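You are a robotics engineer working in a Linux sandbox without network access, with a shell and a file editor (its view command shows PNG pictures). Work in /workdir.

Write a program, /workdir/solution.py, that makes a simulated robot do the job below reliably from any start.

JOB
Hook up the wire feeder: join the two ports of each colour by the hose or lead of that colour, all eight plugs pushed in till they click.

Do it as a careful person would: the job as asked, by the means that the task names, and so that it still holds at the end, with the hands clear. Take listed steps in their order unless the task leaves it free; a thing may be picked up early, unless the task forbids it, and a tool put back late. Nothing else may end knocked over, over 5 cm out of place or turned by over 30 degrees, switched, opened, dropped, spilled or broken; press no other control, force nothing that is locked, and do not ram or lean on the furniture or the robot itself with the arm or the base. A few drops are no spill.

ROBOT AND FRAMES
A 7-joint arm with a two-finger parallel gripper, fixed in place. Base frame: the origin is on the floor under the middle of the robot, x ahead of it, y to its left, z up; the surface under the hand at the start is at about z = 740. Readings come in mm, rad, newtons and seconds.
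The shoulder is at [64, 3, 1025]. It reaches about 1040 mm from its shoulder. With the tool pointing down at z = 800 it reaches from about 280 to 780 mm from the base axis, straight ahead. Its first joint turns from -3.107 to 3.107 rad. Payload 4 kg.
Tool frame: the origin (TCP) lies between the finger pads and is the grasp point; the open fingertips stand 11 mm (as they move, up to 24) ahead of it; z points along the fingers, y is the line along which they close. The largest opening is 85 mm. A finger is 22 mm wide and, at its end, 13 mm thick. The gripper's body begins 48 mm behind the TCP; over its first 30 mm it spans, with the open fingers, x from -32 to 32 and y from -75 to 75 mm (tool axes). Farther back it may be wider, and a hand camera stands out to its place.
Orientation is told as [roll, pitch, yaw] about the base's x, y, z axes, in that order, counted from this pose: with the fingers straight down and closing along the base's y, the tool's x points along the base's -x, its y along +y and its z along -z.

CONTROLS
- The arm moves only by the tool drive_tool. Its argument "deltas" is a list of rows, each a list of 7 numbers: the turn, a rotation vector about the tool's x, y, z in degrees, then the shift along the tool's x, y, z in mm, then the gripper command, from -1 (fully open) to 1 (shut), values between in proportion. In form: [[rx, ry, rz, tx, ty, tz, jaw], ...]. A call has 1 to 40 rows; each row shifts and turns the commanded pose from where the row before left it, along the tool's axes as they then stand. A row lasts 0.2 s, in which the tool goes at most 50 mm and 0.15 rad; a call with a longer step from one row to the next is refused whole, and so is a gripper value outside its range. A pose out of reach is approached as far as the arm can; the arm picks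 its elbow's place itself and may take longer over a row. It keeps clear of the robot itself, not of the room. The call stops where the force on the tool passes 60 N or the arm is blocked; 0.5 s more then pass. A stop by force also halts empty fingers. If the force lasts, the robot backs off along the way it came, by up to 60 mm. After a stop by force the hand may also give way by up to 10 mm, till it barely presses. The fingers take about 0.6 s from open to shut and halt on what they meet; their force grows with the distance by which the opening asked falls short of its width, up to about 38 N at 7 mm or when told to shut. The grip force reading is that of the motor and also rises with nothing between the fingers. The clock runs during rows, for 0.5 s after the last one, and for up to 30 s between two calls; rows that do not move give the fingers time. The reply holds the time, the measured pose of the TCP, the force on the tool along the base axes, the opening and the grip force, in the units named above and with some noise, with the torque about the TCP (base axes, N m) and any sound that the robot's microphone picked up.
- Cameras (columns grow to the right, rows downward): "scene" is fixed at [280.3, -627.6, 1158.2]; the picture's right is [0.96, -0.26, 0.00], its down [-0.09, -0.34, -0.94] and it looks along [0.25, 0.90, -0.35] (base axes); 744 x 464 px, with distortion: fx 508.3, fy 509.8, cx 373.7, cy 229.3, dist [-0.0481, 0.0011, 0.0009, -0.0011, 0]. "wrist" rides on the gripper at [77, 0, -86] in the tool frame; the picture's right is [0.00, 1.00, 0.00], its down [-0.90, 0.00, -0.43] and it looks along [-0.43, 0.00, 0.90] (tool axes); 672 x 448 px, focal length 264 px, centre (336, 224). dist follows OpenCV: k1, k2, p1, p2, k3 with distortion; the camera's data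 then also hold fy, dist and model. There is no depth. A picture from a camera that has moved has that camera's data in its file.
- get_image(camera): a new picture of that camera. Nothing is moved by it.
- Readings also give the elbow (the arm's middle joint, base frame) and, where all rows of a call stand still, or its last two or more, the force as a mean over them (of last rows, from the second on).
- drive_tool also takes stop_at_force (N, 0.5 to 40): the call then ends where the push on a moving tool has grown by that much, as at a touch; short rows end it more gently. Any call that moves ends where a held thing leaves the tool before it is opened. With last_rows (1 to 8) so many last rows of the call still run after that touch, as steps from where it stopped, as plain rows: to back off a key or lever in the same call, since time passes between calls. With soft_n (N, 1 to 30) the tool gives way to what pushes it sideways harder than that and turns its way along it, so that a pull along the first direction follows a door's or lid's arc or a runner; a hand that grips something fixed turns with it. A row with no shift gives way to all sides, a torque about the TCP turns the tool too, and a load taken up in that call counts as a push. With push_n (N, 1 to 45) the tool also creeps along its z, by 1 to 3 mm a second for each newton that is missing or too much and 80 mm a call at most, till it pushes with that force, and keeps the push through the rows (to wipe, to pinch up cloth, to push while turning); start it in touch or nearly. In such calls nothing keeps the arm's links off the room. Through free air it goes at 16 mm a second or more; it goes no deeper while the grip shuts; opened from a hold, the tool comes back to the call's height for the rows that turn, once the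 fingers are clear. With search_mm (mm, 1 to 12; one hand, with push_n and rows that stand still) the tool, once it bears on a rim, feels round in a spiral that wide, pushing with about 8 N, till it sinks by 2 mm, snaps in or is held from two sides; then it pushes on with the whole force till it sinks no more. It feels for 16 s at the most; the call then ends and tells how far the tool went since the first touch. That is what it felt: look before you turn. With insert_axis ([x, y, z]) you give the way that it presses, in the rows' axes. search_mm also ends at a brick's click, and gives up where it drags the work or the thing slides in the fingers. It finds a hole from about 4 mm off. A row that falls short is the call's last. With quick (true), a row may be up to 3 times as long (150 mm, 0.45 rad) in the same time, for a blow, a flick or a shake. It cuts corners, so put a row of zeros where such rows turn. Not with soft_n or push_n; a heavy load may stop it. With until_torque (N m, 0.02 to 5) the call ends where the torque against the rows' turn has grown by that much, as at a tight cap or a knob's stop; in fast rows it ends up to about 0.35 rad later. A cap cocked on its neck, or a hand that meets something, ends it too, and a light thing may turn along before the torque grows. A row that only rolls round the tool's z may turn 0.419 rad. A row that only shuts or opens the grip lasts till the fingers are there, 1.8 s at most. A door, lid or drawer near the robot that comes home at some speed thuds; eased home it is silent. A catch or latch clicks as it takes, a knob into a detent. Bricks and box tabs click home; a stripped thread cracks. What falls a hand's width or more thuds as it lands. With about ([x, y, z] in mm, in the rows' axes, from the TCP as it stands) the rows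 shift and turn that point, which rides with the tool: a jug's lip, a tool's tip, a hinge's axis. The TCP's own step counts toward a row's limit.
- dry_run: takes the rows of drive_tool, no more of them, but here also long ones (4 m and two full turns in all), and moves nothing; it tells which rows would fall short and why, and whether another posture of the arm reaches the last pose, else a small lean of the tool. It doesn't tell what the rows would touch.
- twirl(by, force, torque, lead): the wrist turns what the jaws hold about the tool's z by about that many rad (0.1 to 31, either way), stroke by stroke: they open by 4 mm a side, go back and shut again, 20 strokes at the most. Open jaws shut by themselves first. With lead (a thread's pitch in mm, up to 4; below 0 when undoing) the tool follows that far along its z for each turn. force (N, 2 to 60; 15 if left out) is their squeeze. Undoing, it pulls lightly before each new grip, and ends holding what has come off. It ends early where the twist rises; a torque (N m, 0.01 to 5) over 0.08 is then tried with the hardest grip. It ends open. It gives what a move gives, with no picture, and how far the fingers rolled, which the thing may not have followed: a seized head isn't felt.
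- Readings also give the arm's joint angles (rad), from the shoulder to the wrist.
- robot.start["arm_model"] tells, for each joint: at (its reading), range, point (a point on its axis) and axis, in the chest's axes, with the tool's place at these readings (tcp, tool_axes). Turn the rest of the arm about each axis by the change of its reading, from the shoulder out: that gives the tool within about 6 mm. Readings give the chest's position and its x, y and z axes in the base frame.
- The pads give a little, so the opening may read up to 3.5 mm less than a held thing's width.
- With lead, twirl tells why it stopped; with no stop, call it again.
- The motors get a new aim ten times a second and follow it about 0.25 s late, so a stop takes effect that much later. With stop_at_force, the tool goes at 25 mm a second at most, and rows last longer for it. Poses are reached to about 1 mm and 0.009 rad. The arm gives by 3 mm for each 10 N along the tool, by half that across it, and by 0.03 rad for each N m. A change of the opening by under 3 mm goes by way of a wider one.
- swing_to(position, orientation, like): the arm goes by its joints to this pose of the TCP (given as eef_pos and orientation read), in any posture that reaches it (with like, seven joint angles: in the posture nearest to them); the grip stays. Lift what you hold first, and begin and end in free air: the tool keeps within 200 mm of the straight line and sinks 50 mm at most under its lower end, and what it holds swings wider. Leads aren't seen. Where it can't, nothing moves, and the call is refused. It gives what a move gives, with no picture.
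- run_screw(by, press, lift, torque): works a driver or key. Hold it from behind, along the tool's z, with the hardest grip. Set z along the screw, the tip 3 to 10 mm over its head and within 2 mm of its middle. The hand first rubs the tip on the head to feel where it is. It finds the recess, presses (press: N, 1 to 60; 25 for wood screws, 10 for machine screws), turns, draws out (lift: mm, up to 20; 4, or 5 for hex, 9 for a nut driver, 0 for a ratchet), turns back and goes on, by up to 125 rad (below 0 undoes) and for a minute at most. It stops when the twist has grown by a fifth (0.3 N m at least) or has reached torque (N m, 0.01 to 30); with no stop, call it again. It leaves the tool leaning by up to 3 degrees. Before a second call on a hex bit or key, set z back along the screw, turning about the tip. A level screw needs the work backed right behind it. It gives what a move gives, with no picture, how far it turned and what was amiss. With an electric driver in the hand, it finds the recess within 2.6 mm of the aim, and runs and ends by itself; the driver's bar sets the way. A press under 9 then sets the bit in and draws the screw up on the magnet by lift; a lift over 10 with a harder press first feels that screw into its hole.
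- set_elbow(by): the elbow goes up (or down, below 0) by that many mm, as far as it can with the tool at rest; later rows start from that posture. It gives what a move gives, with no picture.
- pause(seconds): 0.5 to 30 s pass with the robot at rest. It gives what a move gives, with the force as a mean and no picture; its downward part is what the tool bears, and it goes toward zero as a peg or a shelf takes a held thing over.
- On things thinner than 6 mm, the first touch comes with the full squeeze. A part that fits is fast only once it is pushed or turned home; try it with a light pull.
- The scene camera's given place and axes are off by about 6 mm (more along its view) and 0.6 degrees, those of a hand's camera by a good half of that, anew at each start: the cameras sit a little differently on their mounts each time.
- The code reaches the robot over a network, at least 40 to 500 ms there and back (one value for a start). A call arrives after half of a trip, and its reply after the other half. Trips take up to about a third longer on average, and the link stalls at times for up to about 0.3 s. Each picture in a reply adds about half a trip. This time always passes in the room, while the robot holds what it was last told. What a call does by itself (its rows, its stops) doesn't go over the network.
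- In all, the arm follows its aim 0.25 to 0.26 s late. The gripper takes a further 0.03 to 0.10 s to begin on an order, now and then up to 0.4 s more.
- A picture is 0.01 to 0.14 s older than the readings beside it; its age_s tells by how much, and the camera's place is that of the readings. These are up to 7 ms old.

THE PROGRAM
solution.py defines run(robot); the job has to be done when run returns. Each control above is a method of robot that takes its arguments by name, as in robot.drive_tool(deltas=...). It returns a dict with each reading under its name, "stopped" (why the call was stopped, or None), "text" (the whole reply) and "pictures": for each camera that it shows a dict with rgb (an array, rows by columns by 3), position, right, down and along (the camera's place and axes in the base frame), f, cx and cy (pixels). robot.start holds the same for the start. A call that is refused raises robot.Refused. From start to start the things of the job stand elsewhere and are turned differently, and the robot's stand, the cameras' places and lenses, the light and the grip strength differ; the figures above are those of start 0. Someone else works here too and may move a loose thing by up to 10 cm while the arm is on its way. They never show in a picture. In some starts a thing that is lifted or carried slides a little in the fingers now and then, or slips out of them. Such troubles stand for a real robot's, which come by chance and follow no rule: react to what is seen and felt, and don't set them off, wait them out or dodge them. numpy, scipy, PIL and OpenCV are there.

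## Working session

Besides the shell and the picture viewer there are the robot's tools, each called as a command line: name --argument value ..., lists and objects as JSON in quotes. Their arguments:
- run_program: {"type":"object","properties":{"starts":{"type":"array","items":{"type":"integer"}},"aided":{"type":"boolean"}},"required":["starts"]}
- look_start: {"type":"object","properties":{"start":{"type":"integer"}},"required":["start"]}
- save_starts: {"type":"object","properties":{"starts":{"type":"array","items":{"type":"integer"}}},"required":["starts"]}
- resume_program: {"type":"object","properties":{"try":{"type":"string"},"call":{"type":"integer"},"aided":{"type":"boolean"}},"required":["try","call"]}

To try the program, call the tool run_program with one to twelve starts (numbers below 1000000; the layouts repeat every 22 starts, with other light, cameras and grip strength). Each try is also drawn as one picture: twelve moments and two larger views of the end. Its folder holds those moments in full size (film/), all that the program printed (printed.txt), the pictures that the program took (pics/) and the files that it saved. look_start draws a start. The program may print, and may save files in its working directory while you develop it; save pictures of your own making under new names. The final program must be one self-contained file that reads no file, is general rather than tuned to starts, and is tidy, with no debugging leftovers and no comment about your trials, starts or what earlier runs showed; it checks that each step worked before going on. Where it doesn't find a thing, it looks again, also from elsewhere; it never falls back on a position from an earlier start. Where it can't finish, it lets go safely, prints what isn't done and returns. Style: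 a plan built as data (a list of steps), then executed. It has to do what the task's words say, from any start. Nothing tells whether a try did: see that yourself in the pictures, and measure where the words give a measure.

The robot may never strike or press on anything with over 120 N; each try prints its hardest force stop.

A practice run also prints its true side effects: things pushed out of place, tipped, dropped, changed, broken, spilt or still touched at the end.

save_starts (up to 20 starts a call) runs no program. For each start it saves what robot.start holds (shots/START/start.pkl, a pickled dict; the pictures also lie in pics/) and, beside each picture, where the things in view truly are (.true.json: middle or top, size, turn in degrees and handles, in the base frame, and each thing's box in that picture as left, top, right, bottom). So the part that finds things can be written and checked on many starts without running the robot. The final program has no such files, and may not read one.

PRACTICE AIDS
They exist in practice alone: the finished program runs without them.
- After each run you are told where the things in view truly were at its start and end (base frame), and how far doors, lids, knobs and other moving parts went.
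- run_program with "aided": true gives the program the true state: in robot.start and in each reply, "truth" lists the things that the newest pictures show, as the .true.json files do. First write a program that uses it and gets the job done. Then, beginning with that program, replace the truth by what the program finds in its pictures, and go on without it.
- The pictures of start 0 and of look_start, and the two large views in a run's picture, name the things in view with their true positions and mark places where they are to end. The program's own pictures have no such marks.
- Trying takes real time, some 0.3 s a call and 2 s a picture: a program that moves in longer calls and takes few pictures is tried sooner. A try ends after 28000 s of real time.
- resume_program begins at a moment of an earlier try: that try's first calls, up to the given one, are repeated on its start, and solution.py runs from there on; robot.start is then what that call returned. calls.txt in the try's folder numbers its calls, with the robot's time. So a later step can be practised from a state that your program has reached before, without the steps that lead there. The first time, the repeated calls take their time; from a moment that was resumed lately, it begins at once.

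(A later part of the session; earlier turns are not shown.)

```bash
cd /workdir && cat src/60_job.py src/70_plan.py
```

```text
# ----------------------------------------------------------------------------------- the job

# Where the hand camera stands to look: s, d, height over the bench, yaw from the panel's, tilt.
PORT_VIEWS = ((-60, 170, 160, -35, 27), (-170, 190, 190, 0, 27), (-230, 150, 140, 35, 30), (-20, 120, 190, 0, 5),
              (-30, 160, 160, 35, 27), (170, 130, 140, 0, 22), (200, 160, 160, -35, 27))
BENCH_VIEWS = tuple((s, 200, 320, 0, -8) for s in (-340, -150, 40, 230))
OUTER_VIEWS = ((420, 170, 300, 20, -8), (130, 270, 300, 0, -15), (-250, 270, 300, 0, -15), (-520, 170, 300, -20, -8))
SEAT_VIEWS = tuple((s, 165, 200, 0, 17) for s in (-195, -60, 60, 195))
CAMERA_AT = np.array([77.0, 0.0, -86.0])

LOW_HEIGHT = 44.0
CARRY_HEIGHT = 65.0
CROSSING_HEIGHT = 100.0
SHIFT_HEIGHTS = (35.0, 95.0)
LOOSE_OPENING = 2 * BARREL_RADIUS + 4
# Where a plug lies in the tool's axes when it is gripped well, and the most that it may lie back and down.
GOOD_GRIP = np.array([-1.0, 0.0, 17.8])
MOST_BACK = 5.0
MOST_DOWN = 21.3
SNAG = 8.0
MOVES_PER_TRY = 6
RESCUES_PER_LEAD = 3


def good_grip(plug):
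    """The pose in which the fingers have a level plug deep between them and stay off the panel as it goes in."""
    pose = Pose(plug.at, plug.yaw, TILTS[0])
    return pose.shifted(-pose.axes @ GOOD_GRIP)


class Job:
    """The steps of the job, and what the robot knows so far."""

    def __init__(self, robot):
        self.robot, self.arm = robot, Arm(robot)
        self.mount = np.zeros(7)
        self.panel = self.planner = self.held = self.order = None
        self.views, self.tried = [], []
        self.searches, self.rescues = 0, Counter()

    # Looking and getting about.

    def look(self):
        return View(self.robot.get_image(camera="wrist")["pictures"]["wrist"], self.mount, self.arm.opening)

    def look_from(self, s, d, height, yaw, tilt):
        """Looks with the camera at that place before the panel, or as near to it as the arm reaches."""
        pose = Pose(self.panel.place(s, d, self.panel.bench_z + height), self.panel.yaw + yaw, tilt)
        pose = pose.shifted(-pose.axes @ CAMERA_AT)
        while not self.arm.reaches(pose) and distance(pose.at, HOME[0].at) > 50:
            pose = pose.shifted(10 * unit(HOME[0].at - pose.at))
        self.turn_wrist_over()
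        self.travel(pose)
        return self.look()

    def look_along(self, stations):
        """Looks from a row of stations, beginning at its nearer end."""
        self.rise()
        self.arm.width = WIDE_OPEN
        return [self.look_from(*station) for station in sorted(stations, reverse=bool(self.panel.s(self.arm.at) > 0))]

    def travel(self, goal):
        """Takes the empty hand to a pose, over the leads and clear of the machines."""
        panel, arm = self.panel, self.arm
        start = arm.pose
        lowest = min(start.at[2], goal.at[2])
        if lowest > panel.bench_z + 70 and all(panel.clearance(start.towards(goal, share), arm.width) > 12
                                               for share in np.linspace(0, 1, 12)):
            return arm.go(goal)
        way = []
        for pose in (start, goal):
            over = pose._replace(at=at_height(pose.at, max(pose.at[2], panel.bench_z + 130)))
            out = over.shifted(-max(0.0, 120 - panel.d(over.at)) * panel.inward)
            while not arm.reaches(out._replace(yaw=arm.wound(out.at, out.yaw))) and distance(out.at, HOME[0].at) > 250:
                out = out.shifted(10 * unit((HOME[0].at - out.at) * [1, 1, 0]))
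            way.append((over if arm.reaches(over) else out, out))
        return arm.go(way[0][0], way[0][1], way[1][1], way[1][0], goal)

    def rise(self):
        """Lifts the hand out of what is on the bench, giving way to a hose that it hooks, and away from the panel."""
        arm, panel = self.arm, self.panel
        height = panel.bench_z + 100
        for _ in range(6):
            if arm.at[2] > height - 5 or arm.move(arm.pose._replace(at=at_height(arm.at, height)), step=5, guard=SNAG):
                break
            arm.move(arm.pose.shifted(15 * unit(arm.force + 0.01 * UP)), step=5, guard=SNAG)
        if arm.at[2] < height + 25 or panel.d(arm.at) < 80:
            up = arm.pose._replace(at=at_height(arm.at, max(arm.at[2], height)))
            arm.move(up, up.shifted(35 * UP - max(0.0, 100 - panel.d(up.at)) * panel.inward))

    def survey(self):
        """Charts the bench anew, unless nothing has been touched since the last time."""
        if self.planner is None:
            self.views = []
            self.chart_from(BENCH_VIEWS)
        return self.planner

    def chart_from(self, stations):
        self.views += self.look_along(stations)
        self.check_ports(self.views)
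        self.planner = Planner(self.arm, Chart(self.panel, self.views), self.tried)

    def check_ports(self, views):
        """Notes the plugs that have come out of their ports, and those that have stayed in after a failed push."""
        for port in self.panel.ports:
            if has_plug(views, self.panel, port) != port.taken:
                port.taken, self.planner = not port.taken, None
                print("A %s plug is %s its port." % (port.colour, "in" if port.taken else "out of"))

    # Gripping and carrying.

    def come_down(self, grip):
        """Lowers the fingers to a grip till they touch. Gives how far above the bench they stopped."""
        arm, pose = self.arm, grip.pose
        self.planner = None
        arm.go(pose.shifted(32 * UP), step=25)
        arm.settle(pose.shifted(32 * UP))
        if arm.move(pose.shifted(9 * UP), step=5, guard=4):
            arm.move(pose.shifted(-6 * UP), step=1.5, guard=2.5)
        return arm.at[2] - pose.at[2]

    def close(self):
        """Shuts the fingers, with room under them for their swing."""
        arm = self.arm
        swing = lowest_corner(arm.axes, 2 * BARREL_RADIUS) - lowest_corner(arm.axes, arm.width)
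        if swing > 1.0:
            arm.go(arm.pose.shifted(arm.axes[:, 2] * swing / arm.axes[2, 2]))
        arm.grip(0.0)

    def measure(self, plug):
        """Looks at a loose plug from one side and then from above. Gives it, and a grip on it."""
        arm, planner, lying = self.arm, self.planner, self.planner.chart.z
        grip = planner.plug_grip(plug)[0]
        sides = [grip.pose.shifted(HOVER + 40 * UP + side * 70 * heading(plug.yaw + 90)) for side in (-1, 1)]
        arm.width = grip.width
        self.travel(max(sides, key=lambda pose: (self.panel.clearance(pose, grip.width) > 10,
                                                 -distance(pose.at, arm.shoulder))))
        views = [self.look()]
        plug, share = fit_plug(views, plug, np.array([8.0, 8.0, 1.0, 12.0, 4.0]))
        if share > 0.4:
            grip = planner.plug_grip(plug)[0] or grip
            arm.width = grip.width
            arm.go(grip.pose.shifted(HOVER))
            guess, start = plug._replace(at=at_height(plug.at, lying), pitch=0.0), [0, 0, plug.at[2] - lying, 0, 0]
            views.append(self.look())
            plug, share = fit_plug(views, guess, np.array([8.0, 8.0, 4.0, 12.0, 8.0]), start)
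        if plug.at[2] < lying + 1.5 and abs(plug.pitch) < 3.5:
            plug = plug._replace(at=at_height(plug.at, lying), pitch=0.0)
        grip = planner.plug_grip(plug)[0]
        if share < 0.6 or not (grip and points_true(views[-1], plug) and planner.winds_true(plug)):
            raise Trouble("the %s plug does not lie as it was charted" % plug.colour)
        arm.width = grip.width
        return plug, grip

    def hold(self, plug):
        """Checks that the fingers have shut on a plug, which they push to their middle, and notes how it lies."""
        arm = self.arm
        offset, across = (plug.at - arm.at) @ arm.axes, heading(arm.yaw + 90) @ arm.axes
        self.held = Plug(plug.colour, offset - across * offset[1] / across[1], 0.0, plug.pitch - arm.tilt)
        if abs(arm.opening - 2 * BARREL_RADIUS) > 2.0:
            raise Trouble("the fingers do not hold the %s plug by its barrel" % plug.colour)

    def regrip(self, plug):
        """Grips a plug anew, and well, while the bench or its port bears it."""
        self.arm.slide(good_grip(plug), LOOSE_OPENING)
        self.hold(plug)

    def take(self, plug):
        """Grips a loose plug. If only the fingertips get hold of it, it is set down and gripped anew."""
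        arm, planner = self.arm, self.planner
        plug, grip = self.measure(plug)
        if self.come_down(grip) > 9 + plug.at[2] - planner.chart.z:
            raise Trouble("something is under the fingers beside the %s plug" % plug.colour)
        self.close()
        self.hold(plug)
        if self.held.at[2] > MOST_DOWN or arm.tilt > STEEPEST_GOOD_TILT:
            plug = self.in_hand()
            at = planner.bare_place(plug, self.holding(plug.at, plug.yaw).tilt)
            if at is not None:
                there = self.holding(at, plug.yaw)
                self.carry(arm.pose.shifted(12 * UP), there.shifted(12 * UP))
                arm.move(there, step=2.0, guard=4)
                self.regrip(self.in_hand()._replace(pitch=0.0))

    def in_hand(self):
        """The held plug in the base frame. It is kept in the tool's axes, with its pitch less the tool's tilt."""
        arm, held = self.arm, self.held
        return Plug(held.colour, arm.at + arm.axes @ held.at, arm.yaw, held.pitch + arm.tilt)

    def check_grip(self):
        """Looks at how the plug sits in the fingers now, for it may have slid."""
        arm, view, guess = self.arm, self.look(), self.in_hand()
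        spread = np.array([4.0, 0.5, 1.5, 1.5, 12.0])
        fits = [fit_plug([view], guess, spread)]
        if fits[0][1] < 0.8:
            fits += [fit_plug([view], guess, spread, [x, 0, 0, 0, pitch]) for x in (-5, 5) for pitch in (-20, 0, 20)]
        plug, share = max(fits, key=lambda fit: fit[1])
        self.held = Plug(plug.colour, (plug.at - arm.at) @ arm.axes * [1, 0, 1], 0.0, plug.pitch - arm.tilt)
        if share < 0.55 or abs(arm.opening - 2 * BARREL_RADIUS) > 2.0 or self.held.at[0] > BARREL_HALF - 2:
            raise Trouble("the %s plug does not sit well in the fingers" % guess.colour)

    def holding(self, at, yaw, pitch=0.0):
        """The pose that has the held plug at a place, as near to that pitch as the hand may lean."""
        pose = Pose(at, yaw, float(np.clip(pitch - self.held.pitch, 2.0, 36.0)))
        return pose.shifted(-pose.axes @ self.held.at)

    def carry(self, *way):
        """Goes slowly along the poses. If the hand or the lead snags, it goes back the way it came."""
        arm, options = self.arm, {"step": 5.0, "turn": 3.0, "guard": SNAG}
        poses, held = [arm.pose, *arm.between(way, 4.5, 2.7)], arm.holds
        arrived = arm.move(*way, **options)
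        if held and not arm.holds:
            raise Trouble("the lead has slipped out of the fingers")
        if not arrived:
            passed = int(np.argmin([distance(pose.at, arm.at) + abs(pose.yaw - arm.yaw) for pose in poses]))
            arm.move(*poses[passed::-1], **options)
            raise Trouble("the hand or the lead has snagged")

    def let_go(self):
        """Sets down whatever the fingers hold, opens them and lifts them clear."""
        arm, panel = self.arm, self.panel
        self.held = self.planner = None
        if panel is None:
            return
        if arm.holds:
            if arm.at[2] > panel.bench_z + 45 and panel.d(arm.at) < 90:
                arm.move(arm.pose.shifted((panel.d(arm.at) - 90) * panel.inward), step=5, guard=SNAG)
            arm.move(arm.pose._replace(at=at_height(arm.at, panel.bench_z + 20)), step=4, guard=3)
        if arm.width == 0.0:
            arm.grip(PLUG_OPENING)
        self.rise()

    # The moves.

    def short(self):
        """How far the held plug is from being seated."""
        return self.panel.d(self.in_hand().at) - SEATED_D

    def ease(self):
        """Gives way to the force on the hand, by as much as the arm is sprung."""
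        for _ in range(3):
            if np.linalg.norm(self.arm.force) > 5:
                self.arm.move(self.arm.pose.shifted(0.2 * self.arm.force))

    def press(self):
        """Pushes the held plug on till it bottoms in its port. Tells whether it clicked."""
        self.arm.move(self.arm.pose.shifted((self.short() + 16) * self.panel.inward), step=1.5, guard=24)
        clicked = self.arm.clicked
        self.ease()
        return clicked

    def push_home(self, port):
        """Pushes the held plug into a port. Tells whether it clicked or bears a pull; if not, it is drawn back."""
        arm, panel, inward = self.arm, self.panel, self.panel.inward
        seat = self.holding(seated_plug(panel, port).at, panel.yaw)
        if abs(self.held.pitch + seat.tilt) > 6:
            raise Trouble("the %s plug is askew in the fingers" % port.colour)
        if self.short() > 18:
            self.carry(seat.shifted(-23 * inward))
            arm.settle(seat.shifted(-23 * inward))
        arm.move(seat.shifted(7 * inward), step=2.0, guard=6)
        if not arm.clicked and self.short() > 9:
            arm.note(self.robot.drive_tool(deltas=arm.still(3), push_n=20, search_mm=4,
                                           insert_axis=(inward @ arm.axes).tolist()))
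        port.clicked = arm.clicked
        if self.short() < 9:
            if self.held.at[0] > MOST_BACK:
                self.ease()
                self.regrip(seated_plug(panel, port, self.short()))
            port.clicked |= self.press()
        if self.short() < 2.5 and (port.clicked or not arm.move(arm.pose.shifted(-8 * inward), step=0.8, guard=9)):
            return True
        self.ease()
        arm.move(arm.pose.shifted((self.short() - 32) * inward), step=4, guard=15)
        return False

    def release(self):
        self.held = None
        self.arm.grip(PLUG_OPENING)
        self.rise()

    def way_to(self, port):
        """The way of the held plug to a port. It turns late, so that the other end of its lead is not swung far out.

        Where there is room, the first plug of a lead goes low and nose up: the bench then brakes its hose.
        """
        arm, panel, here, s = self.arm, self.panel, self.in_hand().at, self.panel.s(port.at)

        def way(height, d, pitch=0.0):
            z, slant = panel.bench_z + height, panel.yaw + np.clip(arm.yaw - panel.yaw, -65, 65)
            return [self.holding(panel.place(panel.s(here), max(panel.d(here), 75), z), arm.yaw),
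                    self.holding(panel.place(s, d + 20, z), slant, pitch),
                    self.holding(panel.place(s, d, z), panel.yaw, pitch),
                    self.holding(port.at - min(d, 55) * panel.inward, panel.yaw)]

        def is_free(poses):
            between = arm.between(poses, 10, 6)
            return (all(panel.clearance(pose, 2 * BARREL_RADIUS) > 8 for pose in poses)
                    and all(arm.reaches(pose) and panel.hose_gap(pose.at) > 25 for pose in between))

        seated = [other for other in panel.ports if other.taken]
        if all(other.colour != port.colour and distance(other.at, port.at) > 90 for other in seated):
            for pitch in (15.0, 10.0, 5.0, 0.0):
                if is_free(way(LOW_HEIGHT, 50, pitch)):
                    return way(LOW_HEIGHT, 50, pitch)
        low, high = sorted((panel.s(here), s))
        crossing = any(other.colour != port.colour and low - 20 < panel.s(other.at) < high + 20 for other in seated)
        return way(CROSSING_HEIGHT if crossing else CARRY_HEIGHT, 65)

    def plug_in(self, plug, port):
        """Takes a plug to a port and pushes it in."""
        self.take(plug)
        self.carry(self.arm.pose.shifted(12 * UP), *self.way_to(port))
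        for _ in range(3):
            self.check_grip()
            if self.push_home(port):
                port.taken = True
                self.release()
                if not port.clicked:
                    self.inspect()
                return
        raise Trouble("the %s plug does not go in" % port.colour)

    def reseat(self, port, proud):
        """Pushes home a plug that stands proud of its port. If it jams, it is eased back and pushed again."""
        plug = seated_plug(self.panel, port, proud)
        self.planner, self.arm.width = None, PLUG_OPENING
        self.travel(good_grip(plug).shifted(HOVER))
        self.carry(good_grip(plug))
        self.close()
        self.hold(plug)
        if not self.press() and self.short() > 2.5:
            self.arm.move(self.arm.pose.shifted(-4 * self.panel.inward), step=1.5, guard=15)
            self.press()
        self.release()

    def shift(self, colour, spot, grip, there):
        """Takes a hose between the fingers, carries it to another place and lays it down.

        A plug that is out of sight may hang over the bench's edge: then it is lifted as high as a seated plug lets it.
        """
        arm, panel = self.arm, self.panel
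        tethers = [(port.at - spot.at) * [1, 1, 0] for port in panel.ports_of(colour, [True])]
        highest = np.interp(min(map(np.linalg.norm, tethers), default=np.inf), (170, 245), SHIFT_HEIGHTS)
        lift = (SHIFT_HEIGHTS[0] if self.planner.chart.plugs[colour] else highest) * UP
        arm.width = grip.width
        self.travel(grip.pose.shifted(HOVER))
        spots = Chart(panel, [self.look()]).spots(colour)
        near = min(spots, key=lambda other: distance(other.at, spot.at), default=None)
        if near is None or distance(near.at, spot.at) > 25:
            raise Trouble("the %s hose does not lie as it was charted" % colour)
        across = heading(grip.pose.yaw + 90)
        if self.come_down(grip._replace(pose=grip.pose.shifted((near.at - spot.at) @ across * across))) > 5:
            raise Trouble("something is under the fingers beside the %s hose" % colour)
        self.close()
        if not 2.5 < arm.opening < 10:
            raise Trouble("the fingers do not hold the %s hose" % colour)
        slack = 0.2 * lift[2] * sum(map(unit, tethers))
        self.carry(arm.pose.shifted(lift + slack), there.shifted(lift), there.shifted(12 * UP))
        self.let_go()

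    def rake(self, at, grip):
        """Puts the shut fingers behind a lead and draws it out from the panel."""
        arm, panel = self.arm, self.panel
        arm.width = grip.width
        self.travel(grip.pose.shifted(HOVER - 15 * panel.inward))
        if self.come_down(grip) > 5:
            raise Trouble("the fingers have no room behind the lead")
        start = arm.pose.shifted(1.2 * UP)
        self.carry(start, start.shifted(-max(50.0, 95 - panel.d(at)) * panel.inward))
        arm.go(arm.pose.shifted(12 * panel.inward + 10 * UP))
        self.rise()

    def make(self, move):
        """Makes a move, and notes where it was tried or, if it has laid a lead down, where to."""
        self.tried.append((move.action, move.at))
        getattr(self, move.action)(*move.arguments)
        if move.goal is not None:
            self.tried[-1] = ("lay", move.goal)

    def keep_on_bench(self):
        """Sees to the loose leads that the others have pushed to the bench's edge."""
        for colour in COLOURS:
            move = self.rescues[colour] < RESCUES_PER_LEAD and self.survey().rescue(colour)
            if move:
                self.rescues[colour] += 1
                self.make(move)

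    # The steps.

    def turn_wrist_over(self):
        """Turns the wrist over: at the start, and whenever it has flipped back on a way."""
        arm = self.arm
        if not arm.turned_over:
            if self.panel:
                self.rise()
                arm.move(arm.pose._replace(at=HOME[0].at))
            arm.swing(*STRAIGHT_WRIST)
            arm.swing(*HOME)

    def find_ports(self):
        """Finds the row of ports from afar, then measures it and the camera's mount from near by."""
        views, panel, aside = [], None, 25.0 * self.searches * (-1) ** self.searches
        self.mount, self.searches = np.zeros(7), self.searches + 1
        self.turn_wrist_over()
        for azimuth in (25, -15, 65, -55, 105):
            self.arm.go(Pose(at_height(460 * heading(azimuth), BENCH_Z + 270), azimuth - 5.0, 20.0))
            views.append(self.look())
            panel = row_of(views)
            if panel and len(panel.ports) >= 6:
                break
        if not panel:
            raise Trouble("the ports are not in sight")
        self.panel, mount = panel, self.mount
        views += [self.look_from(s + aside, *rest) for s, *rest in PORT_VIEWS]
        for reaches in ((9.0, 5.0), (7.0, 4.0, 2.5)):
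            panel, mount, misfit = calibrate(views, row_of(views) or panel, mount, reaches)
        if sorted(port.colour for port in panel.ports) != sorted(2 * COLOURS) or misfit > 0.6:
            raise Trouble("two ports of each colour are not clear in the pictures")
        self.panel, self.mount = panel, mount

    def rank_leads(self):
        self.order = self.survey().ranking()

    def clear_of_panel(self, colour):
        """Draws a lead out from the panel if it has to be, while no plugs stand in the way."""
        for _ in range(MOVES_PER_TRY):
            planner = self.survey()
            plugs = planner.chart.plugs[colour]
            if not plugs or any(planner.plug_grips(plug) for plug in plugs):
                return
            move = planner.next_move(colour)
            if not move:
                return
            self.make(move)

    def connect(self, colour):
        """Sees to it that both plugs of a lead are in their ports."""
        for _ in range(MOVES_PER_TRY):
            if not self.panel.ports_of(colour, [False]):
                return
            self.keep_on_bench()
            move = self.survey().catch_up(self.order[:self.order.index(colour)]) or self.planner.next_move(colour)
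            if not move:
                self.chart_from(OUTER_VIEWS)
                move = self.planner.next_move(colour)
            if not move:
                raise Trouble("there is no place to take hold of the %s lead" % colour)
            self.make(move)
        if self.panel.ports_of(colour, [False]):
            raise Trouble("the %s lead does not come to lie where its plug can be gripped" % colour)

    def inspect(self):
        """Looks whether each plug is still fully in, and pushes home those that stand proud."""
        panel, views = self.panel, self.look_along(SEAT_VIEWS)
        self.check_ports(views)
        proud = {port: stands_proud(views, panel, port) for port in panel.ports if port.taken}
        for port in proud:
            if proud[port] > 1.0:
                self.reseat(port, proud[port])
        if max(proud.values(), default=0.0) > 2.0:
            raise Trouble("a plug stood proud of its port")

    def park(self):
        self.rise()
        self.travel(HOME[0])


# ---------------------------------------------------------------------------------- the plan

Step = namedtuple("Step", "action arguments tries", defaults=((), 4))
ROUNDS = 3

OPENING = [Step(Job.turn_wrist_over), Step(Job.find_ports), Step(Job.rank_leads)]
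CLOSING = [Step(Job.park)]


def plan(order):
    return ([Step(Job.clear_of_panel, (colour,), 2) for colour in order]
            + [Step(Job.connect, (colour,), 6) for colour in order]
            + [Step(Job.inspect)])


def execute(job, steps):
    """Does the steps in their order, each with a few tries. Gives the actions that did not work out.

    A fit that breaks down on a poor picture raises a ValueError, and is one more reason to look again.
    """
    failed = []
    for step in steps:
        for _ in range(step.tries):
            try:
                step.action(job, *step.arguments)
                break
            except (Trouble, job.robot.Refused, ValueError) as trouble:
                print("%s: %s" % (step.action.__name__, trouble))
                job.let_go()
        else:
            failed.append(step.action)
    return failed


def left_to_do(job, failed):
    left = ["a %s port has no plug" % port.colour for port in job.panel.ports if not port.taken]
    return left + ["not all plugs were seen to be fully in"] * (Job.inspect in failed)


def run(robot):
    job = Job(robot)
    if any(execute(job, [step]) for step in OPENING):
        print("Not done: the ports and leads were not found, and no lead is hooked up.")
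        return
    for _ in range(ROUNDS):
        left = left_to_do(job, execute(job, plan(job.order)))
        if not left:
            break
    execute(job, CLOSING)
    print("Not done: %s." % "; ".join(left) if left else "All eight plugs are in.")
```

```bash
cd /workdir && grep -n '^\[' runs/036_start327/log.txt | sed -n '1,200p' | awk -F'[][]' '{split($2,a," "); if (a[1]>=160 && a[1]<=195) print}' | cut -c1-260; sed -n 165,195p runs/036_start327/calls.txt | cut -c1-250; ls runs/036_start327 runs/036_start327/pics | head -40
```

```text
230:[164 329s] chart_from -> g[(75, 168, 78), (-236, 199, -90)] y[(-431, 80, -84), (-58, 91, 90)]
231:[164 329s] plug_in ('green', (75, 168, 750.1), '->', (-86, 0, 781.1))
234:[166 334s] fit 1 (77, 167, 746.5) 0.2 1.0 err None
237:[168 336s] fit 2 (75, 169, 749.4) -1.8 1.0 err None
238:[168 336s] measure -> ((75, 169, 750.1), 0, 'tilt', 12.0, 'w', 26.0, 'roll', 0.0, 'perch', False)
245:[174 345s] come_down -> -1.3
247:[175 346s] hold -> (array([ 0.4,  0. , 16.2]), np.float64(-12.0))
252:[179 367s] fit 1 (-87, 60, 778.3) 1.0 0.19 err None
253:[179 367s] fit 1 (-87, 60, 778.3) 1.0 0.19 err None
254:[179 367s] fit 1 (-87, 63, 778.1) 0.0 0.26 err None
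255:[179 367s] fit 1 (-87, 62, 778.1) -0.2 0.23 err None
256:[179 367s] fit 1 (-86, 56, 779.2) -34.0 0.16 err None
257:[179 367s] fit 1 (-86, 58, 785.5) 17.2 0.12 err None
258:[179 367s] fit 1 (-86, 58, 785.5) 18.3 0.12 err None
259:[179 367s] >> connect: the green plug does not sit well in the fingers
273:[192 386s] chart_from -> g[] y[(-429, 81, -84), (-57, 90, 90)]
165 334.3 s drive_tool
166 334.4 s get_image
167 336.1 s drive_tool
168 336.2 s get_image
169 337.7 s drive_tool
170 338.8 s drive_tool
171 339.8 s drive_tool
172 340.8 s drive_tool
173 342.8 s drive_tool
174 345.2 s drive_tool
175 346.2 s drive_tool
176 354.8 s drive_tool
177 363.5 s drive_tool
178 366.9 s drive_tool
179 367.0 s get_image
180 370.2 s drive_tool
181 371.9 s drive_tool
182 373.0 s drive_tool
183 376.2 s drive_tool
184 377.4 s drive_tool
185 379.8 s drive_tool
186 379.9 s get_image
187 382.1 s drive_tool
188 382.2 s get_image
189 384.2 s drive_tool
190 384.3 s get_image
191 386.4 s drive_tool
192 386.5 s get_image
193 389.5 s drive_tool
194 389.6 s get_image
195 392.4 s drive_tool
runs/036_start327:
calls.txt
film
film.png
log.pkl
log.txt
pics
printed.txt
solution.py

runs/036_start327/pics:
000_scene.json
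000_scene.png
000_wrist.json
000_wrist.png
005_wrist.json
005_wrist.png
007_wrist.json
007_wrist.png
010_wrist.json
010_wrist.png
012_wrist.json
012_wrist.png
015_wrist.json
015_wrist.png
017_wrist.json
017_wrist.png
020_wrist.json
020_wrist.png
022_wrist.json
022_wrist.png
026_wrist.json
026_wrist.png
028_wrist.json
028_wrist.png
031_wrist.json
031_wrist.png
033_wrist.json
033_wrist.png
036_wrist.json
```

```bash
cd /workdir && cat src/00_head.py src/10_arm.py src/55_planner.py
```

```text
"""Hook up the wire feeder: join the two ports of each colour by the lead of that colour.

Lengths are in mm, angles in degrees and forces in N. Places are in the robot's base frame,
or in the panel's: s along the row of ports, d out from its face, z up from the floor.
"""
import functools
import itertools
from collections import Counter, namedtuple

import cv2
import numpy as np
from scipy import ndimage
from scipy.optimize import least_squares
from scipy.spatial import KDTree
from scipy.spatial.transform import Rotation

COLOURS = ("red", "green", "blue", "yellow")
UP = np.array([0.0, 0.0, 1.0])

# The equipment. A plug's place is the middle of its coloured barrel.
BENCH_Z = 740.0
PORT_HEIGHT = 40.0
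BLOCK_HEIGHT = 86.0
RING_RADIUS = 20.0
BARREL_RADIUS = 9.0
BARREL_HALF = 13.0
BOOT_END = 24.0
NOSE_END = 34.0
HOSE_RADIUS = 3.5
SEATED_D = 21.0
LEAD_LENGTH = {"red": 320.0, "green": 320.0, "blue": 380.0, "yellow": 380.0}


class Trouble(Exception):
    """A step did not work out. It may be tried again after a new look."""


def unit(vector):
    return np.asarray(vector, float) / np.linalg.norm(vector)


def distance(a, b):
    return np.linalg.norm(a - b, axis=-1)


def wrap(angle):
    return (angle + 180.0) % 360.0 - 180.0


def heading(yaw):
    """The level unit vector of a yaw."""
    return np.array([np.cos(np.radians(yaw)), np.sin(np.radians(yaw)), 0.0])


def yaw_of(vector):
    return float(np.degrees(np.arctan2(vector[1], vector[0])))


def at_height(point, z):
    return np.array([point[0], point[1], z])


def grid(*axes):
    """All points that have their coordinates from these lists."""
    return np.array(list(itertools.product(*axes)), float)


# ---------------------------------------------------------------------------------- the arm

TOOL_DOWN = np.diag([-1.0, 1.0, -1.0])
WIDE_OPEN = 85.0
UPPER_ARM = 421.0
FOREARM = 314.0
WRIST_LENGTH = 309.0
WRIST_REACH = 720.0
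INNER_REACH = 300.0
LEAST_BEND = 7.0
WINDING = (-142.0, 195.0)


class Pose(namedtuple("Pose", "at yaw tilt roll", defaults=(0.0,))):
    """A pose of the TCP. The camera trails behind the yaw; a tilt swings the fingers forward, a roll to the left.

    The yaw is not wrapped: it also tells how far the wrist is wound.
    """

    @property
    def axes(self):
        return Rotation.from_euler("yxz", [-self.tilt, self.roll, self.yaw], degrees=True).as_matrix() @ TOOL_DOWN

    def shifted(self, by):
        return self._replace(at=self.at + by)

    def towards(self, other, share):
        return Pose(*(a + (b - a) * share for a, b in zip(self, other)))


def fingertip(width):
    """How far the fingertips stand ahead of the TCP. They swing forward as they close."""
    return float(np.sqrt(57.5 ** 2 - (width / 2 - 5.5) ** 2)) - 33.0


def lowest_corner(axes, width):
    """How far the fingers reach below the TCP."""
    return float(np.abs(axes[2]) @ [11, width / 2 + 13, fingertip(width)])


@functools.cache
def hand_points(width):
    """Points on the outside of the hand, in the tool's axes, with the fingers that far open."""
    behind = np.arange(2.0, 175.0, 6.0)
    pad = width / 2
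    depth = np.interp(behind, [0, 34, 40, 70, 72, 104, 108], [11, 11, 19, 19, 32, 32, 55])
    breadth = np.interp(behind, [0, 34, 48, 58, 92, 108], [pad + 13, pad + 19, pad + 34, pad + 34, 68, 72])
    rims = [[(min(x, 15), y, z), (0, y, z), (x, min(y, pad + 20), z), (x, 0, z)]
            for x, y, z in zip(depth, breadth, fingertip(width) - behind)]
    quarter = np.vstack(rims)
    half = np.vstack([quarter, quarter * [-1, 1, 1], grid((60, 85, 110), (0, 25), (-75, -100, -125))])
    return np.vstack([half, half * [1, -1, 1]])


class Arm:
    """Turns poses into rows for drive_tool and keeps the newest readings."""

    def __init__(self, robot):
        self.robot = robot
        self.width = WIDE_OPEN
        self.yaw = 0.0
        self.shoulder = np.add(robot.start["chest position"], robot.start["arm_model"]["point"][0]) * [1, 1, 0]
        self.shoulder[2] = robot.start["chest position"][2]
        self.note(robot.start)

    def note(self, reply, aim=None):
        """Takes in a reply; aim is the pose that the call was to end at."""
        self.reply = reply
        self.at = np.array(reply["eef_pos"], float)
        turn = Rotation.from_euler("xyz", reply["orientation"])
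        self.axes = turn.as_matrix() @ TOOL_DOWN
        pitch, self.roll, yaw = turn.as_euler("yxz", degrees=True)
        near = self.yaw if aim is None else aim.yaw
        self.yaw, self.tilt = near + wrap(yaw - near), -pitch
        self.aim_at, self.aim_axes = self.at, self.axes
        if aim is not None and not reply["stopped"] and np.linalg.norm(aim.at - self.at) < 10:
            # The commanded pose cannot be read: it lies between the one asked and the one reached.
            half = Rotation.from_matrix(aim.axes @ self.axes.T).as_rotvec() / 2
            self.aim_at = (aim.at + self.at) / 2
            self.aim_axes = Rotation.from_rotvec(half).as_matrix() @ self.axes
        return reply

    @property
    def pose(self):
        return Pose(self.at, self.yaw, self.tilt, self.roll)

    @property
    def opening(self):
        return self.reply["opening"]

    @property
    def force(self):
        return np.array(self.reply.get("mean force", self.reply["force"]), float)

    @property
    def clicked(self):
        return any(sound in str(self.reply.get("heard")) for sound in ("snap", "click"))

    @property
    def holds(self):
        return self.width == 0.0 and self.opening > 1.5

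    @property
    def jaw(self):
        return 1.0 - 2.0 * self.width / WIDE_OPEN

    def reaches(self, pose):
        """Tells whether the wrist gets there, can be wound that far, and stays bent so that it does not flip."""
        fingers = pose.axes[:, 2]
        wrist = pose.at - WRIST_LENGTH * fingers - self.shoulder
        span = np.linalg.norm(wrist)
        if span > WRIST_REACH or np.hypot(*pose.at[:2]) < INNER_REACH:
            return False
        forearm = np.arccos(min(1.0, (span ** 2 + FOREARM ** 2 - UPPER_ARM ** 2) / (2 * span * FOREARM)))
        return (np.degrees(np.arccos(fingers @ wrist / span) - forearm) > LEAST_BEND
                and WINDING[0] < pose.yaw - yaw_of(pose.at - self.shoulder) < WINDING[1])

    @property
    def turned_over(self):
        return self.reply["joint angles"][5] < 0

    def wound(self, at, yaw):
        """A yaw as the wrist has to be wound for it at a place."""
        middle = yaw_of(at - self.shoulder) + np.mean(WINDING)
        return middle + wrap(yaw - middle)

    def still(self, count=1):
        return [[0.0] * 6 + [self.jaw]] * count

    def rows(self, poses):
        at, axes, rows = self.aim_at, self.aim_axes, []
        for pose in poses:
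            turn = Rotation.from_matrix(axes.T @ pose.axes).as_rotvec(degrees=True)
            rows.append([float(value) for value in (*turn, *(axes.T @ (pose.at - at)), self.jaw)])
            at, axes = pose.at, pose.axes
        return rows

    def between(self, way, step, turn):
        """The poses of a way, one for each row."""
        poses, last = [], self.pose
        for pose in way:
            turned = np.linalg.norm(np.subtract(pose[1:], last[1:]))
            count = int(max(np.linalg.norm(pose.at - last.at) / step, turned / turn)) + 1
            poses += [last.towards(pose, (index + 1) / count) for index in range(count)]
            last = pose
        return poses

    def move(self, *way, step=38.0, turn=6.5, guard=None):
        """Goes along the poses. With guard it stops at that much force. Tells whether it arrived."""
        poses = self.between(way, step, turn)
        options = {"stop_at_force": guard} if guard else {}
        while poses:
            count = max(1, sum(abs(pose.yaw - self.yaw) < 170 for pose in poses[:39]))
            part, poses = poses[:count], poses[count:]
            self.note(self.robot.drive_tool(deltas=self.rows(part) + self.still(), **options), part[-1])
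            if self.reply["stopped"] or np.linalg.norm(self.at - part[-1].at) > 15:
                return False
        return True

    def go(self, *way, **options):
        """A move that has to arrive."""
        if not self.move(*way, **options):
            raise Trouble("the arm was stopped on its way" if self.reply["stopped"] else "the arm fell short")

    def settle(self, pose):
        """Takes up what is left of the way to a pose."""
        for _ in range(3):
            if distance(self.at, pose.at) > 0.7:
                self.go(pose)

    def grip(self, width):
        self.width = width
        self.note(self.robot.drive_tool(deltas=self.still()))

    def slide(self, pose, width):
        """Opens that far, goes to a pose and shuts again, in one call: what was held has no time to drift."""
        self.width = width
        rows = self.still() + self.rows(self.between([pose], 4.0, 5.0)) + self.still()
        self.width = 0.0
        self.note(self.robot.drive_tool(deltas=rows + self.still()), pose)

    def swing(self, pose, like):
        orientation = Rotation.from_matrix(pose.axes @ TOOL_DOWN).as_euler("xyz")
        self.yaw = pose.yaw
        self.note(self.robot.swing_to(position=pose.at.tolist(), orientation=orientation.tolist(), like=like))


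# The hand camera has to trail the fingers, and there the wrist's last joint is at its stop
# unless the wrist is turned over. That is done from a pose with the wrist nearly straight.
STRAIGHT_WRIST = (Pose(np.array([560.0, 100.0, 1170.0]), 10.0, 57.0), [0.8, -0.15, 0.55, 2.0, 0.55, 0.28, 2.55])
HOME = (Pose(np.array([480.0, 200.0, 1050.0]), 10.0, 10.0), [-0.23, 0.45, -1.07, 1.53, -2.6, -1.27, -0.73])


# -------------------------------------------------------------------- choosing the next move

PLUG_OPENING = 28.0
HOSE_OPENING = 22.0
HOVER = 55.0 * UP
TILTS = (12.0, 22.0, 5.0, 30.0)
RAKE_TILT = 20.0
# How far from its port a hose is pinched at least; and at least, to lift an end of it back over the bench's edge.
NEAR_PINCH = 150.0
FAR_PINCH = 232.0
STEEPEST_GOOD_TILT = 25.0
# Where it is cramped the hand stands off to the left or right: how far, how much wider it opens, its roll and tilt.
STANCES = [(aside, wider, 0.0, tilt) for aside, wider in ((0, 0), (4, -2), (-4, -2), (17, 30), (-17, 30))
           for tilt in TILTS]
LEANING_STANCES = [(17 * side, 30, -8.0 * side, tilt) for side in (1, -1) for tilt in (12.0, 5.0)]
# The costs of moves are reckoned in mm of detour.
INWARD_COST = 100.0
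PERCH_COST = 120.0
CRAMPED_COST = 200.0
TANGLE_COST = 250.0
LOOSEN_COST = 450.0
LOOP_COST = 700.0
RETRY_COST = 200.0

Grip = namedtuple("Grip", "pose width")
Move = namedtuple("Move", "cost action at arguments goal", defaults=(None,))


def cheapest(moves):
    return min(moves, key=lambda move: move.cost, default=None)


def footprint(grip):
    """The patch of the bench under and between the open fingers."""
    pose, half = grip.pose, grip.width / 2 + 12
    marks = grid((-11, 0, 11), np.linspace(-half, half, 13))
    return pose.at + 18 * pose.axes[:, 2] + marks @ np.array([heading(pose.yaw), heading(pose.yaw + 90)])


def on_bench(panel, pose, width):
    """The grip that has a pose's place between the fingers and their tips on the bench."""
    axes = pose.axes
    rise = panel.bench_z + lowest_corner(axes, width) - pose.at[2]
    return Grip(pose.shifted(axes[:, 2] * rise / axes[2, 2]), width)


class Planner:
    """Chooses grips and moves from a chart of the bench and from the moves that were tried before."""

    def __init__(self, arm, chart, tried):
        self.arm, self.chart, self.panel, self.tried = arm, chart, chart.panel, tried

    def repeats(self, action, at, within=30.0):
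        return sum(name == action and distance(place, at) < within for name, place in self.tried)

    def move(self, cost, action, at, *arguments, goal=None):
        return Move(cost + RETRY_COST * self.repeats(action, at), action, at, arguments, goal)

    def next_move(self, colour):
        """The best move toward getting a plug of a lead in, or None."""
        moves = self.takes(self.chart.plugs[colour])
        if all(move.cost > LOOSEN_COST for move in moves):
            moves += self.loosenings(colour)
        return cheapest(moves)

    def catch_up(self, colours):
        """The best easy move for leads that had to be passed over and may have come free, or None."""
        moves = self.takes(plug for colour in colours for plug in self.chart.plugs[colour])
        return cheapest(move for move in moves if move.cost < LOOSEN_COST)

    def rescue(self, colour):
        """The best move to keep a loose lead at the bench's edge from sliding off, or None.

        It is drawn in by its hose, or plugged in at one end if it will then lie out of the others' way.
        """
        def out_of_the_way(plug):
            port, cost = self.port_for(plug)
            return cost < INWARD_COST and not self.chart.crossed(colour, plug.at, port.at)

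        panel, brink = self.panel, self.chart.brink(colour)
        if brink is None or panel.ports_of(colour, [True]):
            return None
        end = min(self.chart.plugs[colour] + self.chart.spots(colour), default=None,
                  key=lambda part: distance(part.at, brink))
        moves = self.shifts(colour, end)
        if all(panel.ports_of(port.colour, [True]) for port in panel.ports_within(colour)):
            moves += self.takes(filter(out_of_the_way, self.chart.plugs[colour]))
        return cheapest(moves)

    # The order of the leads.

    def depth_of(self, colour):
        """How far from the panel a lead lies."""
        return np.mean([self.panel.d(spot.at) for spot in self.chart.spots(colour)] or [0.0])

    def swept_by(self, colour):
        """The leads that lie farther out than this one before both its ports, where its free end will swing."""
        out = np.outer([self.depth_of(colour), LEAD_LENGTH[colour]], -self.panel.inward)
        return set.intersection(*(self.chart.crossed(colour, *(port.at + out)) for port in self.panel.ports_of(colour)))

    def ranking(self):
        """A lead waits for those with ports between its own and, if it can, for those that it would sweep aside.

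        Otherwise the inner leads come first, and those that lie nearer to the panel.
        """
        order, within = [], self.panel.ports_within

        def waits(colour):
            return any(port.colour not in order for port in within(colour))

        def rank(colour):
            sweeps = any(other not in order and not waits(other) for other in self.swept_by(colour))
            return waits(colour), sweeps, len(within(colour)), self.depth_of(colour)

        for _ in COLOURS:
            order.append(min((colour for colour in COLOURS if colour not in order), key=rank))
        return order

    # Grips.

    def can_set_down(self, grip, room=2.0):
        return (self.arm.reaches(grip.pose) and self.arm.reaches(grip.pose.shifted(HOVER))
                and self.panel.clearance(grip.pose, grip.width) > room)

    def grips(self, at, yaw, opening, stances=STANCES):
        """The grips on something on the bench, with the hand along a yaw, for which it has reach and room."""
        for aside, wider, roll, tilt in stances:
            pose = Pose(at + aside * heading(yaw + 90), self.arm.wound(at, yaw), tilt, roll)
            grip = on_bench(self.panel, pose, opening + wider)
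            if self.can_set_down(grip):
                yield grip

    def plug_grips(self, plug):
        """The grips on a plug, the best first."""
        return sorted(self.grips(plug.at, plug.yaw, PLUG_OPENING, STANCES + LEANING_STANCES), key=self.flaws)

    def flaws(self, grip):
        """Whether a grip has only the fingers' corners on the plug, and whether it nearly grazes the panel."""
        return grip.pose.tilt > STEEPEST_GOOD_TILT, self.panel.clearance(*grip) < 5.0

    def in_loop(self, at):
        """Tells whether a place is within the loop of a connected lead, where the fingers may hook it."""
        return self.chart.read(self.chart.loops, at)[0] > 0.5

    def free_grip(self, colour, grips):
        """The first of these grips whose fingers come down on the bare bench, or None."""
        return next((grip for grip in grips if self.chart.gaps(colour, footprint(grip))[0] > 2.5), None)

    def plug_grip(self, plug):
        """A grip on a plug, or None; and whether its fingers will perch on another hose."""
        grips = self.plug_grips(plug)
        grip = self.free_grip(plug.colour, grips)
        if grip:
            return grip, False
        return next((grip for grip in grips if grip.width <= PLUG_OPENING
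                     and self.chart.gaps(plug.colour, footprint(grip))[1] > 2.5), None), True

    def bare_place(self, plug, tilt):
        """The nearest place on the bare bench to set down a plug, held with that tilt, and grip it anew; or None."""
        seated = self.panel.ports_of(plug.colour, [True])
        steps = np.arange(-80.0, 81.0, 8.0)
        for by in sorted(grid(steps, steps, [0.0]), key=np.linalg.norm):
            at = at_height(plug.at + by, self.chart.z)
            grips = [on_bench(self.panel, Pose(at, plug.yaw, each), PLUG_OPENING) for each in (tilt, TILTS[0])]
            if (all(distance(at, port.at) < distance(plug.at, port.at) + 5 for port in seated)
                    and self.chart.read(self.chart.inland, at)[0] > 35
                    and all(self.chart.gaps(plug.colour, footprint(grip))[0] > 10 and self.can_set_down(grip, 5.0)
                            for grip in grips)):
                return at
        return None

    # Taking a plug to its port.

    def resting_place(self, port, side, length, radius=145.0, bend=90.0):
        """Where a lead runs, that far from its plug in a port, when it bends to one side and then goes straight."""
        turn = min(np.radians(bend), max(0.0, length - BOOT_END) / radius)
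        straight = max(0.0, length - BOOT_END - radius * turn)
        s = self.panel.s(port.at) + side * (radius * (1 - np.cos(turn)) + straight * np.sin(turn))
        d = SEATED_D + BOOT_END + radius * np.sin(turn) + straight * np.cos(turn)
        at = self.panel.place(s, d, self.panel.bench_z + HOSE_RADIUS)
        return Spot(at, self.panel.yaw + 180 - side * np.degrees(turn))

    def open_side(self, colour):
        """For a lead that is in one port, the way along the panel to its other port."""
        (taken,), (empty,) = (self.panel.ports_of(colour, [state]) for state in (True, False))
        return np.sign(self.panel.s(empty.at) - self.panel.s(taken.at))

    def port_for(self, plug):
        """The port for a plug, and its cost. A lead is better pulled than pushed, and left lying to the outside."""
        panel, ports = self.panel, self.panel.ports_of(plug.colour, [False])
        if len(ports) == 1:
            return ports[0], 0.0
        ends = [other.at for other in self.chart.plugs[plug.colour] if other is not plug]
        tail = panel.s(ends[0] if ends else plug.at - LEAD_LENGTH[plug.colour] * heading(plug.yaw))
        side = 1 if tail > panel.s(plug.at) else -1
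        port = ports[0] if side > 0 else ports[1]
        rest = panel.s(self.resting_place(port, side, LEAD_LENGTH[plug.colour]).at)
        return port, 0.5 * max(0.0, side * (rest - tail)) + INWARD_COST * (panel.ends[0] < rest < panel.ends[1])

    def tangles(self, plug, port):
        """In how many ways a lead gets mixed up with others if this is the first plug of it to go in.

        It may be carried back over a lead that lies on it. An outer lead also swings straight out from the port
        and over the bench's edge, and there may be no room to pinch it and bring it back.
        """
        panel, colour = self.panel, plug.colour
        if panel.ports_of(colour, [True]):
            return 0
        pinch = Grip(Pose(port.at - (FAR_PINCH + 30) * panel.inward, panel.yaw, 0.0), HOSE_OPENING)
        return (bool(self.chart.lying_on(colour) & self.chart.crossed(colour, plug.at, port.at))
                + bool(panel.ports_within(colour) and not self.free_grip(colour, [pinch])))

    def winds_true(self, plug):
        """Tells whether the wrist can turn a plug to face the panel without putting a loop in its lead."""
        turn = self.arm.wound(plug.at, plug.yaw) - self.panel.yaw
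        if self.panel.ports_of(plug.colour, [True]):
            return -60 < self.open_side(plug.colour) * turn < 190
        return abs(turn) < 170

    def takes(self, plugs):
        """Moves that take one of these plugs to a port."""
        moves = []
        for plug in plugs:
            (grip, perched), (port, cost) = self.plug_grip(plug), self.port_for(plug)
            if grip and self.winds_true(plug) and self.chart.read(self.chart.inland, plug.at)[0] > 15:
                cost += CRAMPED_COST * (grip.pose.roll != 0 or any(self.flaws(grip)))
                cost += PERCH_COST * perched + TANGLE_COST * self.tangles(plug, port)
                cost += LOOP_COST * self.in_loop(plug.at)
                moves.append(self.move(cost, "plug_in", plug.at, plug, port))
        return moves

    # Moving a lead so that a plug of it can be taken.

    def loosenings(self, colour):
        def cost(plug):
            return self.port_for(plug)[1] + max(0.0, 3 * (distance(plug.at, self.arm.shoulder) - 750))

        plug = min(self.chart.plugs[colour], key=cost, default=None)
        return self.shifts(colour, plug) + (self.rakes(plug) if plug else [])

    def crowding(self, colour, place):
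        """How bad a place is for a plug: near other leads, the bench's edge or the machines, out of reach, or tried."""
        grip = on_bench(self.panel, Pose(place.at, self.arm.wound(place.at, place.yaw), TILTS[0]), PLUG_OPENING)
        gap = self.chart.gaps(colour, footprint(grip))[0]
        cost = 4 * max(0.0, 25 - gap) + 10 * max(0.0, 8 - gap)
        cost += 3 * max(0.0, 15 - self.chart.gaps(colour, place.at + NOSE_END * heading(place.yaw))[0])
        cost += 3 * max(0.0, 75 - self.chart.read(self.chart.inland, place.at)[0])
        cost += 4 * max(0.0, 35 - self.panel.clearance(*grip))
        cost += RETRY_COST * (self.repeats("plug_in", place.at) + self.repeats("lay", place.at, 20.0) / 2)
        return cost + 300 * (self.in_loop(place.at) or not self.arm.reaches(grip.pose.shifted(2 * HOVER)))

    def curves(self, port):
        """The ways in which a lead may lie from its port: cost, place of its end, radius and bend; the best first."""
        curves = []
        for radius, bend in grid(np.arange(80, 181, 20), (70, 90, 105, 120)):
            end = self.resting_place(port, self.open_side(port.colour), LEAD_LENGTH[port.colour], radius, bend)
            cost = self.crowding(port.colour, end) + 0.2 * abs(radius - 130) + abs(bend - 90)
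            curves.append((cost, end, radius, bend))
        return sorted(curves, key=lambda entry: entry[0])[:12]

    def clearings(self, colour, end):
        """Places for the end of a loose lead, about parallel to the panel, and their costs; the best first."""
        parallel = self.panel.yaw + 90 * np.sign(wrap(end.yaw - self.panel.yaw))
        turn = wrap(parallel - end.yaw)
        yaw = end.yaw + turn - np.clip(turn, -15, 15)
        places = []
        for along, across in grid(np.arange(-60, 161, 20), np.arange(-120, 121, 15)):
            place = Spot(end.at + along * heading(yaw) + across * heading(yaw + 90), yaw)
            if np.hypot(along, across) > 25:
                places.append((self.crowding(colour, place) + 0.2 * np.hypot(along, across) + max(0.0, -along), place))
        return sorted(places, key=lambda entry: entry[0])[:12]

    def shifts(self, colour, plug):
        """Moves that take a lead by its hose to a better place."""
        panel, seated = self.panel, self.panel.ports_of(colour, [True])
        least = NEAR_PINCH if plug or self.chart.brink(colour) is None else FAR_PINCH
        spots = [spot for spot in self.chart.spots(colour) if self.chart.read(self.chart.inland, spot.at)[0] > 25
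                 and self.chart.gaps(colour, spot.at)[0] > 20
                 and all(distance(spot.at, port.at) > least for port in seated)]
        if not spots:
            return []
        if plug:
            end = Spot(plug.at, plug.yaw)
        elif seated:
            end = max(spots, key=lambda spot: distance(spot.at, seated[0].at))
        else:
            end = min(spots, key=lambda spot: distance(spot.at, self.arm.shoulder))
        places, moves = self.curves(seated[0]) if seated else self.clearings(colour, end), []
        for spot, half in itertools.product(spots, (0, 180)):
            grip = self.free_grip(colour, self.grips(spot.at, spot.yaw + half, HOSE_OPENING))
            if not grip:
                continue
            tightness = max(0.0, 1 - self.chart.gaps(colour, footprint(grip))[0] / 15)
            for cost, place, *curve in places:
                at, turn = self.curved(seated[0], spot, plug, *curve) if seated else self.moved(spot, end, place)
                there = on_bench(panel, Pose(at, grip.pose.yaw + turn, grip.pose.tilt), HOSE_OPENING)
                if distance(at, spot.at) > 20 and self.can_set_down(there, 5.0):
                    cost += LOOSEN_COST + distance(spot.at, end.at) + abs(grip.width - HOSE_OPENING)
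                    cost += CRAMPED_COST * tightness + PERCH_COST * (self.free_grip(colour, [there]) is None)
                    cost += LOOP_COST / 2 * (self.in_loop(spot.at) or self.in_loop(at))
                    moves.append(self.move(cost, "shift", spot.at, colour, spot, grip, there.pose, goal=place.at))
        return moves

    def curved(self, port, spot, plug, *curve):
        """Where a spot of a lead goes, and how far it turns, to lie in a curve from its port."""
        length = chord = distance(spot.at, port.at) - SEATED_D
        onward = spot.at - port.at
        if plug:
            longest = chord * np.interp(chord, (130, 230), (1.1, 1.3))
            length = min(LEAD_LENGTH[port.colour] - distance(spot.at, plug.at), longest)
            onward = plug.at - spot.at if distance(spot.at, plug.at) < 150 else onward
        goal, away = self.resting_place(port, self.open_side(port.colour), length, *curve), self.panel.yaw + 180
        yaw = spot.yaw + 180 * (heading(spot.yaw) @ onward < 0)
        return goal.at, wrap(goal.yaw - away) - wrap(yaw - away)

    @staticmethod
    def moved(spot, end, place):
        """Where a spot of a lead goes, and how far it turns, for the lead's end to come to a place."""
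        turn = place.yaw - end.yaw
        return place.at + Rotation.from_euler("z", turn, degrees=True).apply(spot.at - end.at), turn

    def rakes(self, plug):
        """Moves that draw a loose lead out from the panel with the shut fingers."""
        panel, moves = self.panel, []
        if panel.d(plug.at) > 60:
            return []
        for at, thickness in [(plug.at, 14.0)] + [(spot.at, 8.0) for spot in self.chart.spots(plug.colour)]:
            for spare in (6.0, 3.0, 0.0):
                behind = at_height(at + (thickness + spare + 11) * panel.inward, panel.bench_z + 4)
                grip = on_bench(panel, Pose(behind, panel.yaw, RAKE_TILT), 0.0)
                if panel.d(at) < 70 and self.can_set_down(grip, 1.0):
                    cost = LOOSEN_COST + distance(at, plug.at) + 130 - 5 * spare
                    moves.append(self.move(cost, "rake", at, at, grip))
                    break
        return moves
```

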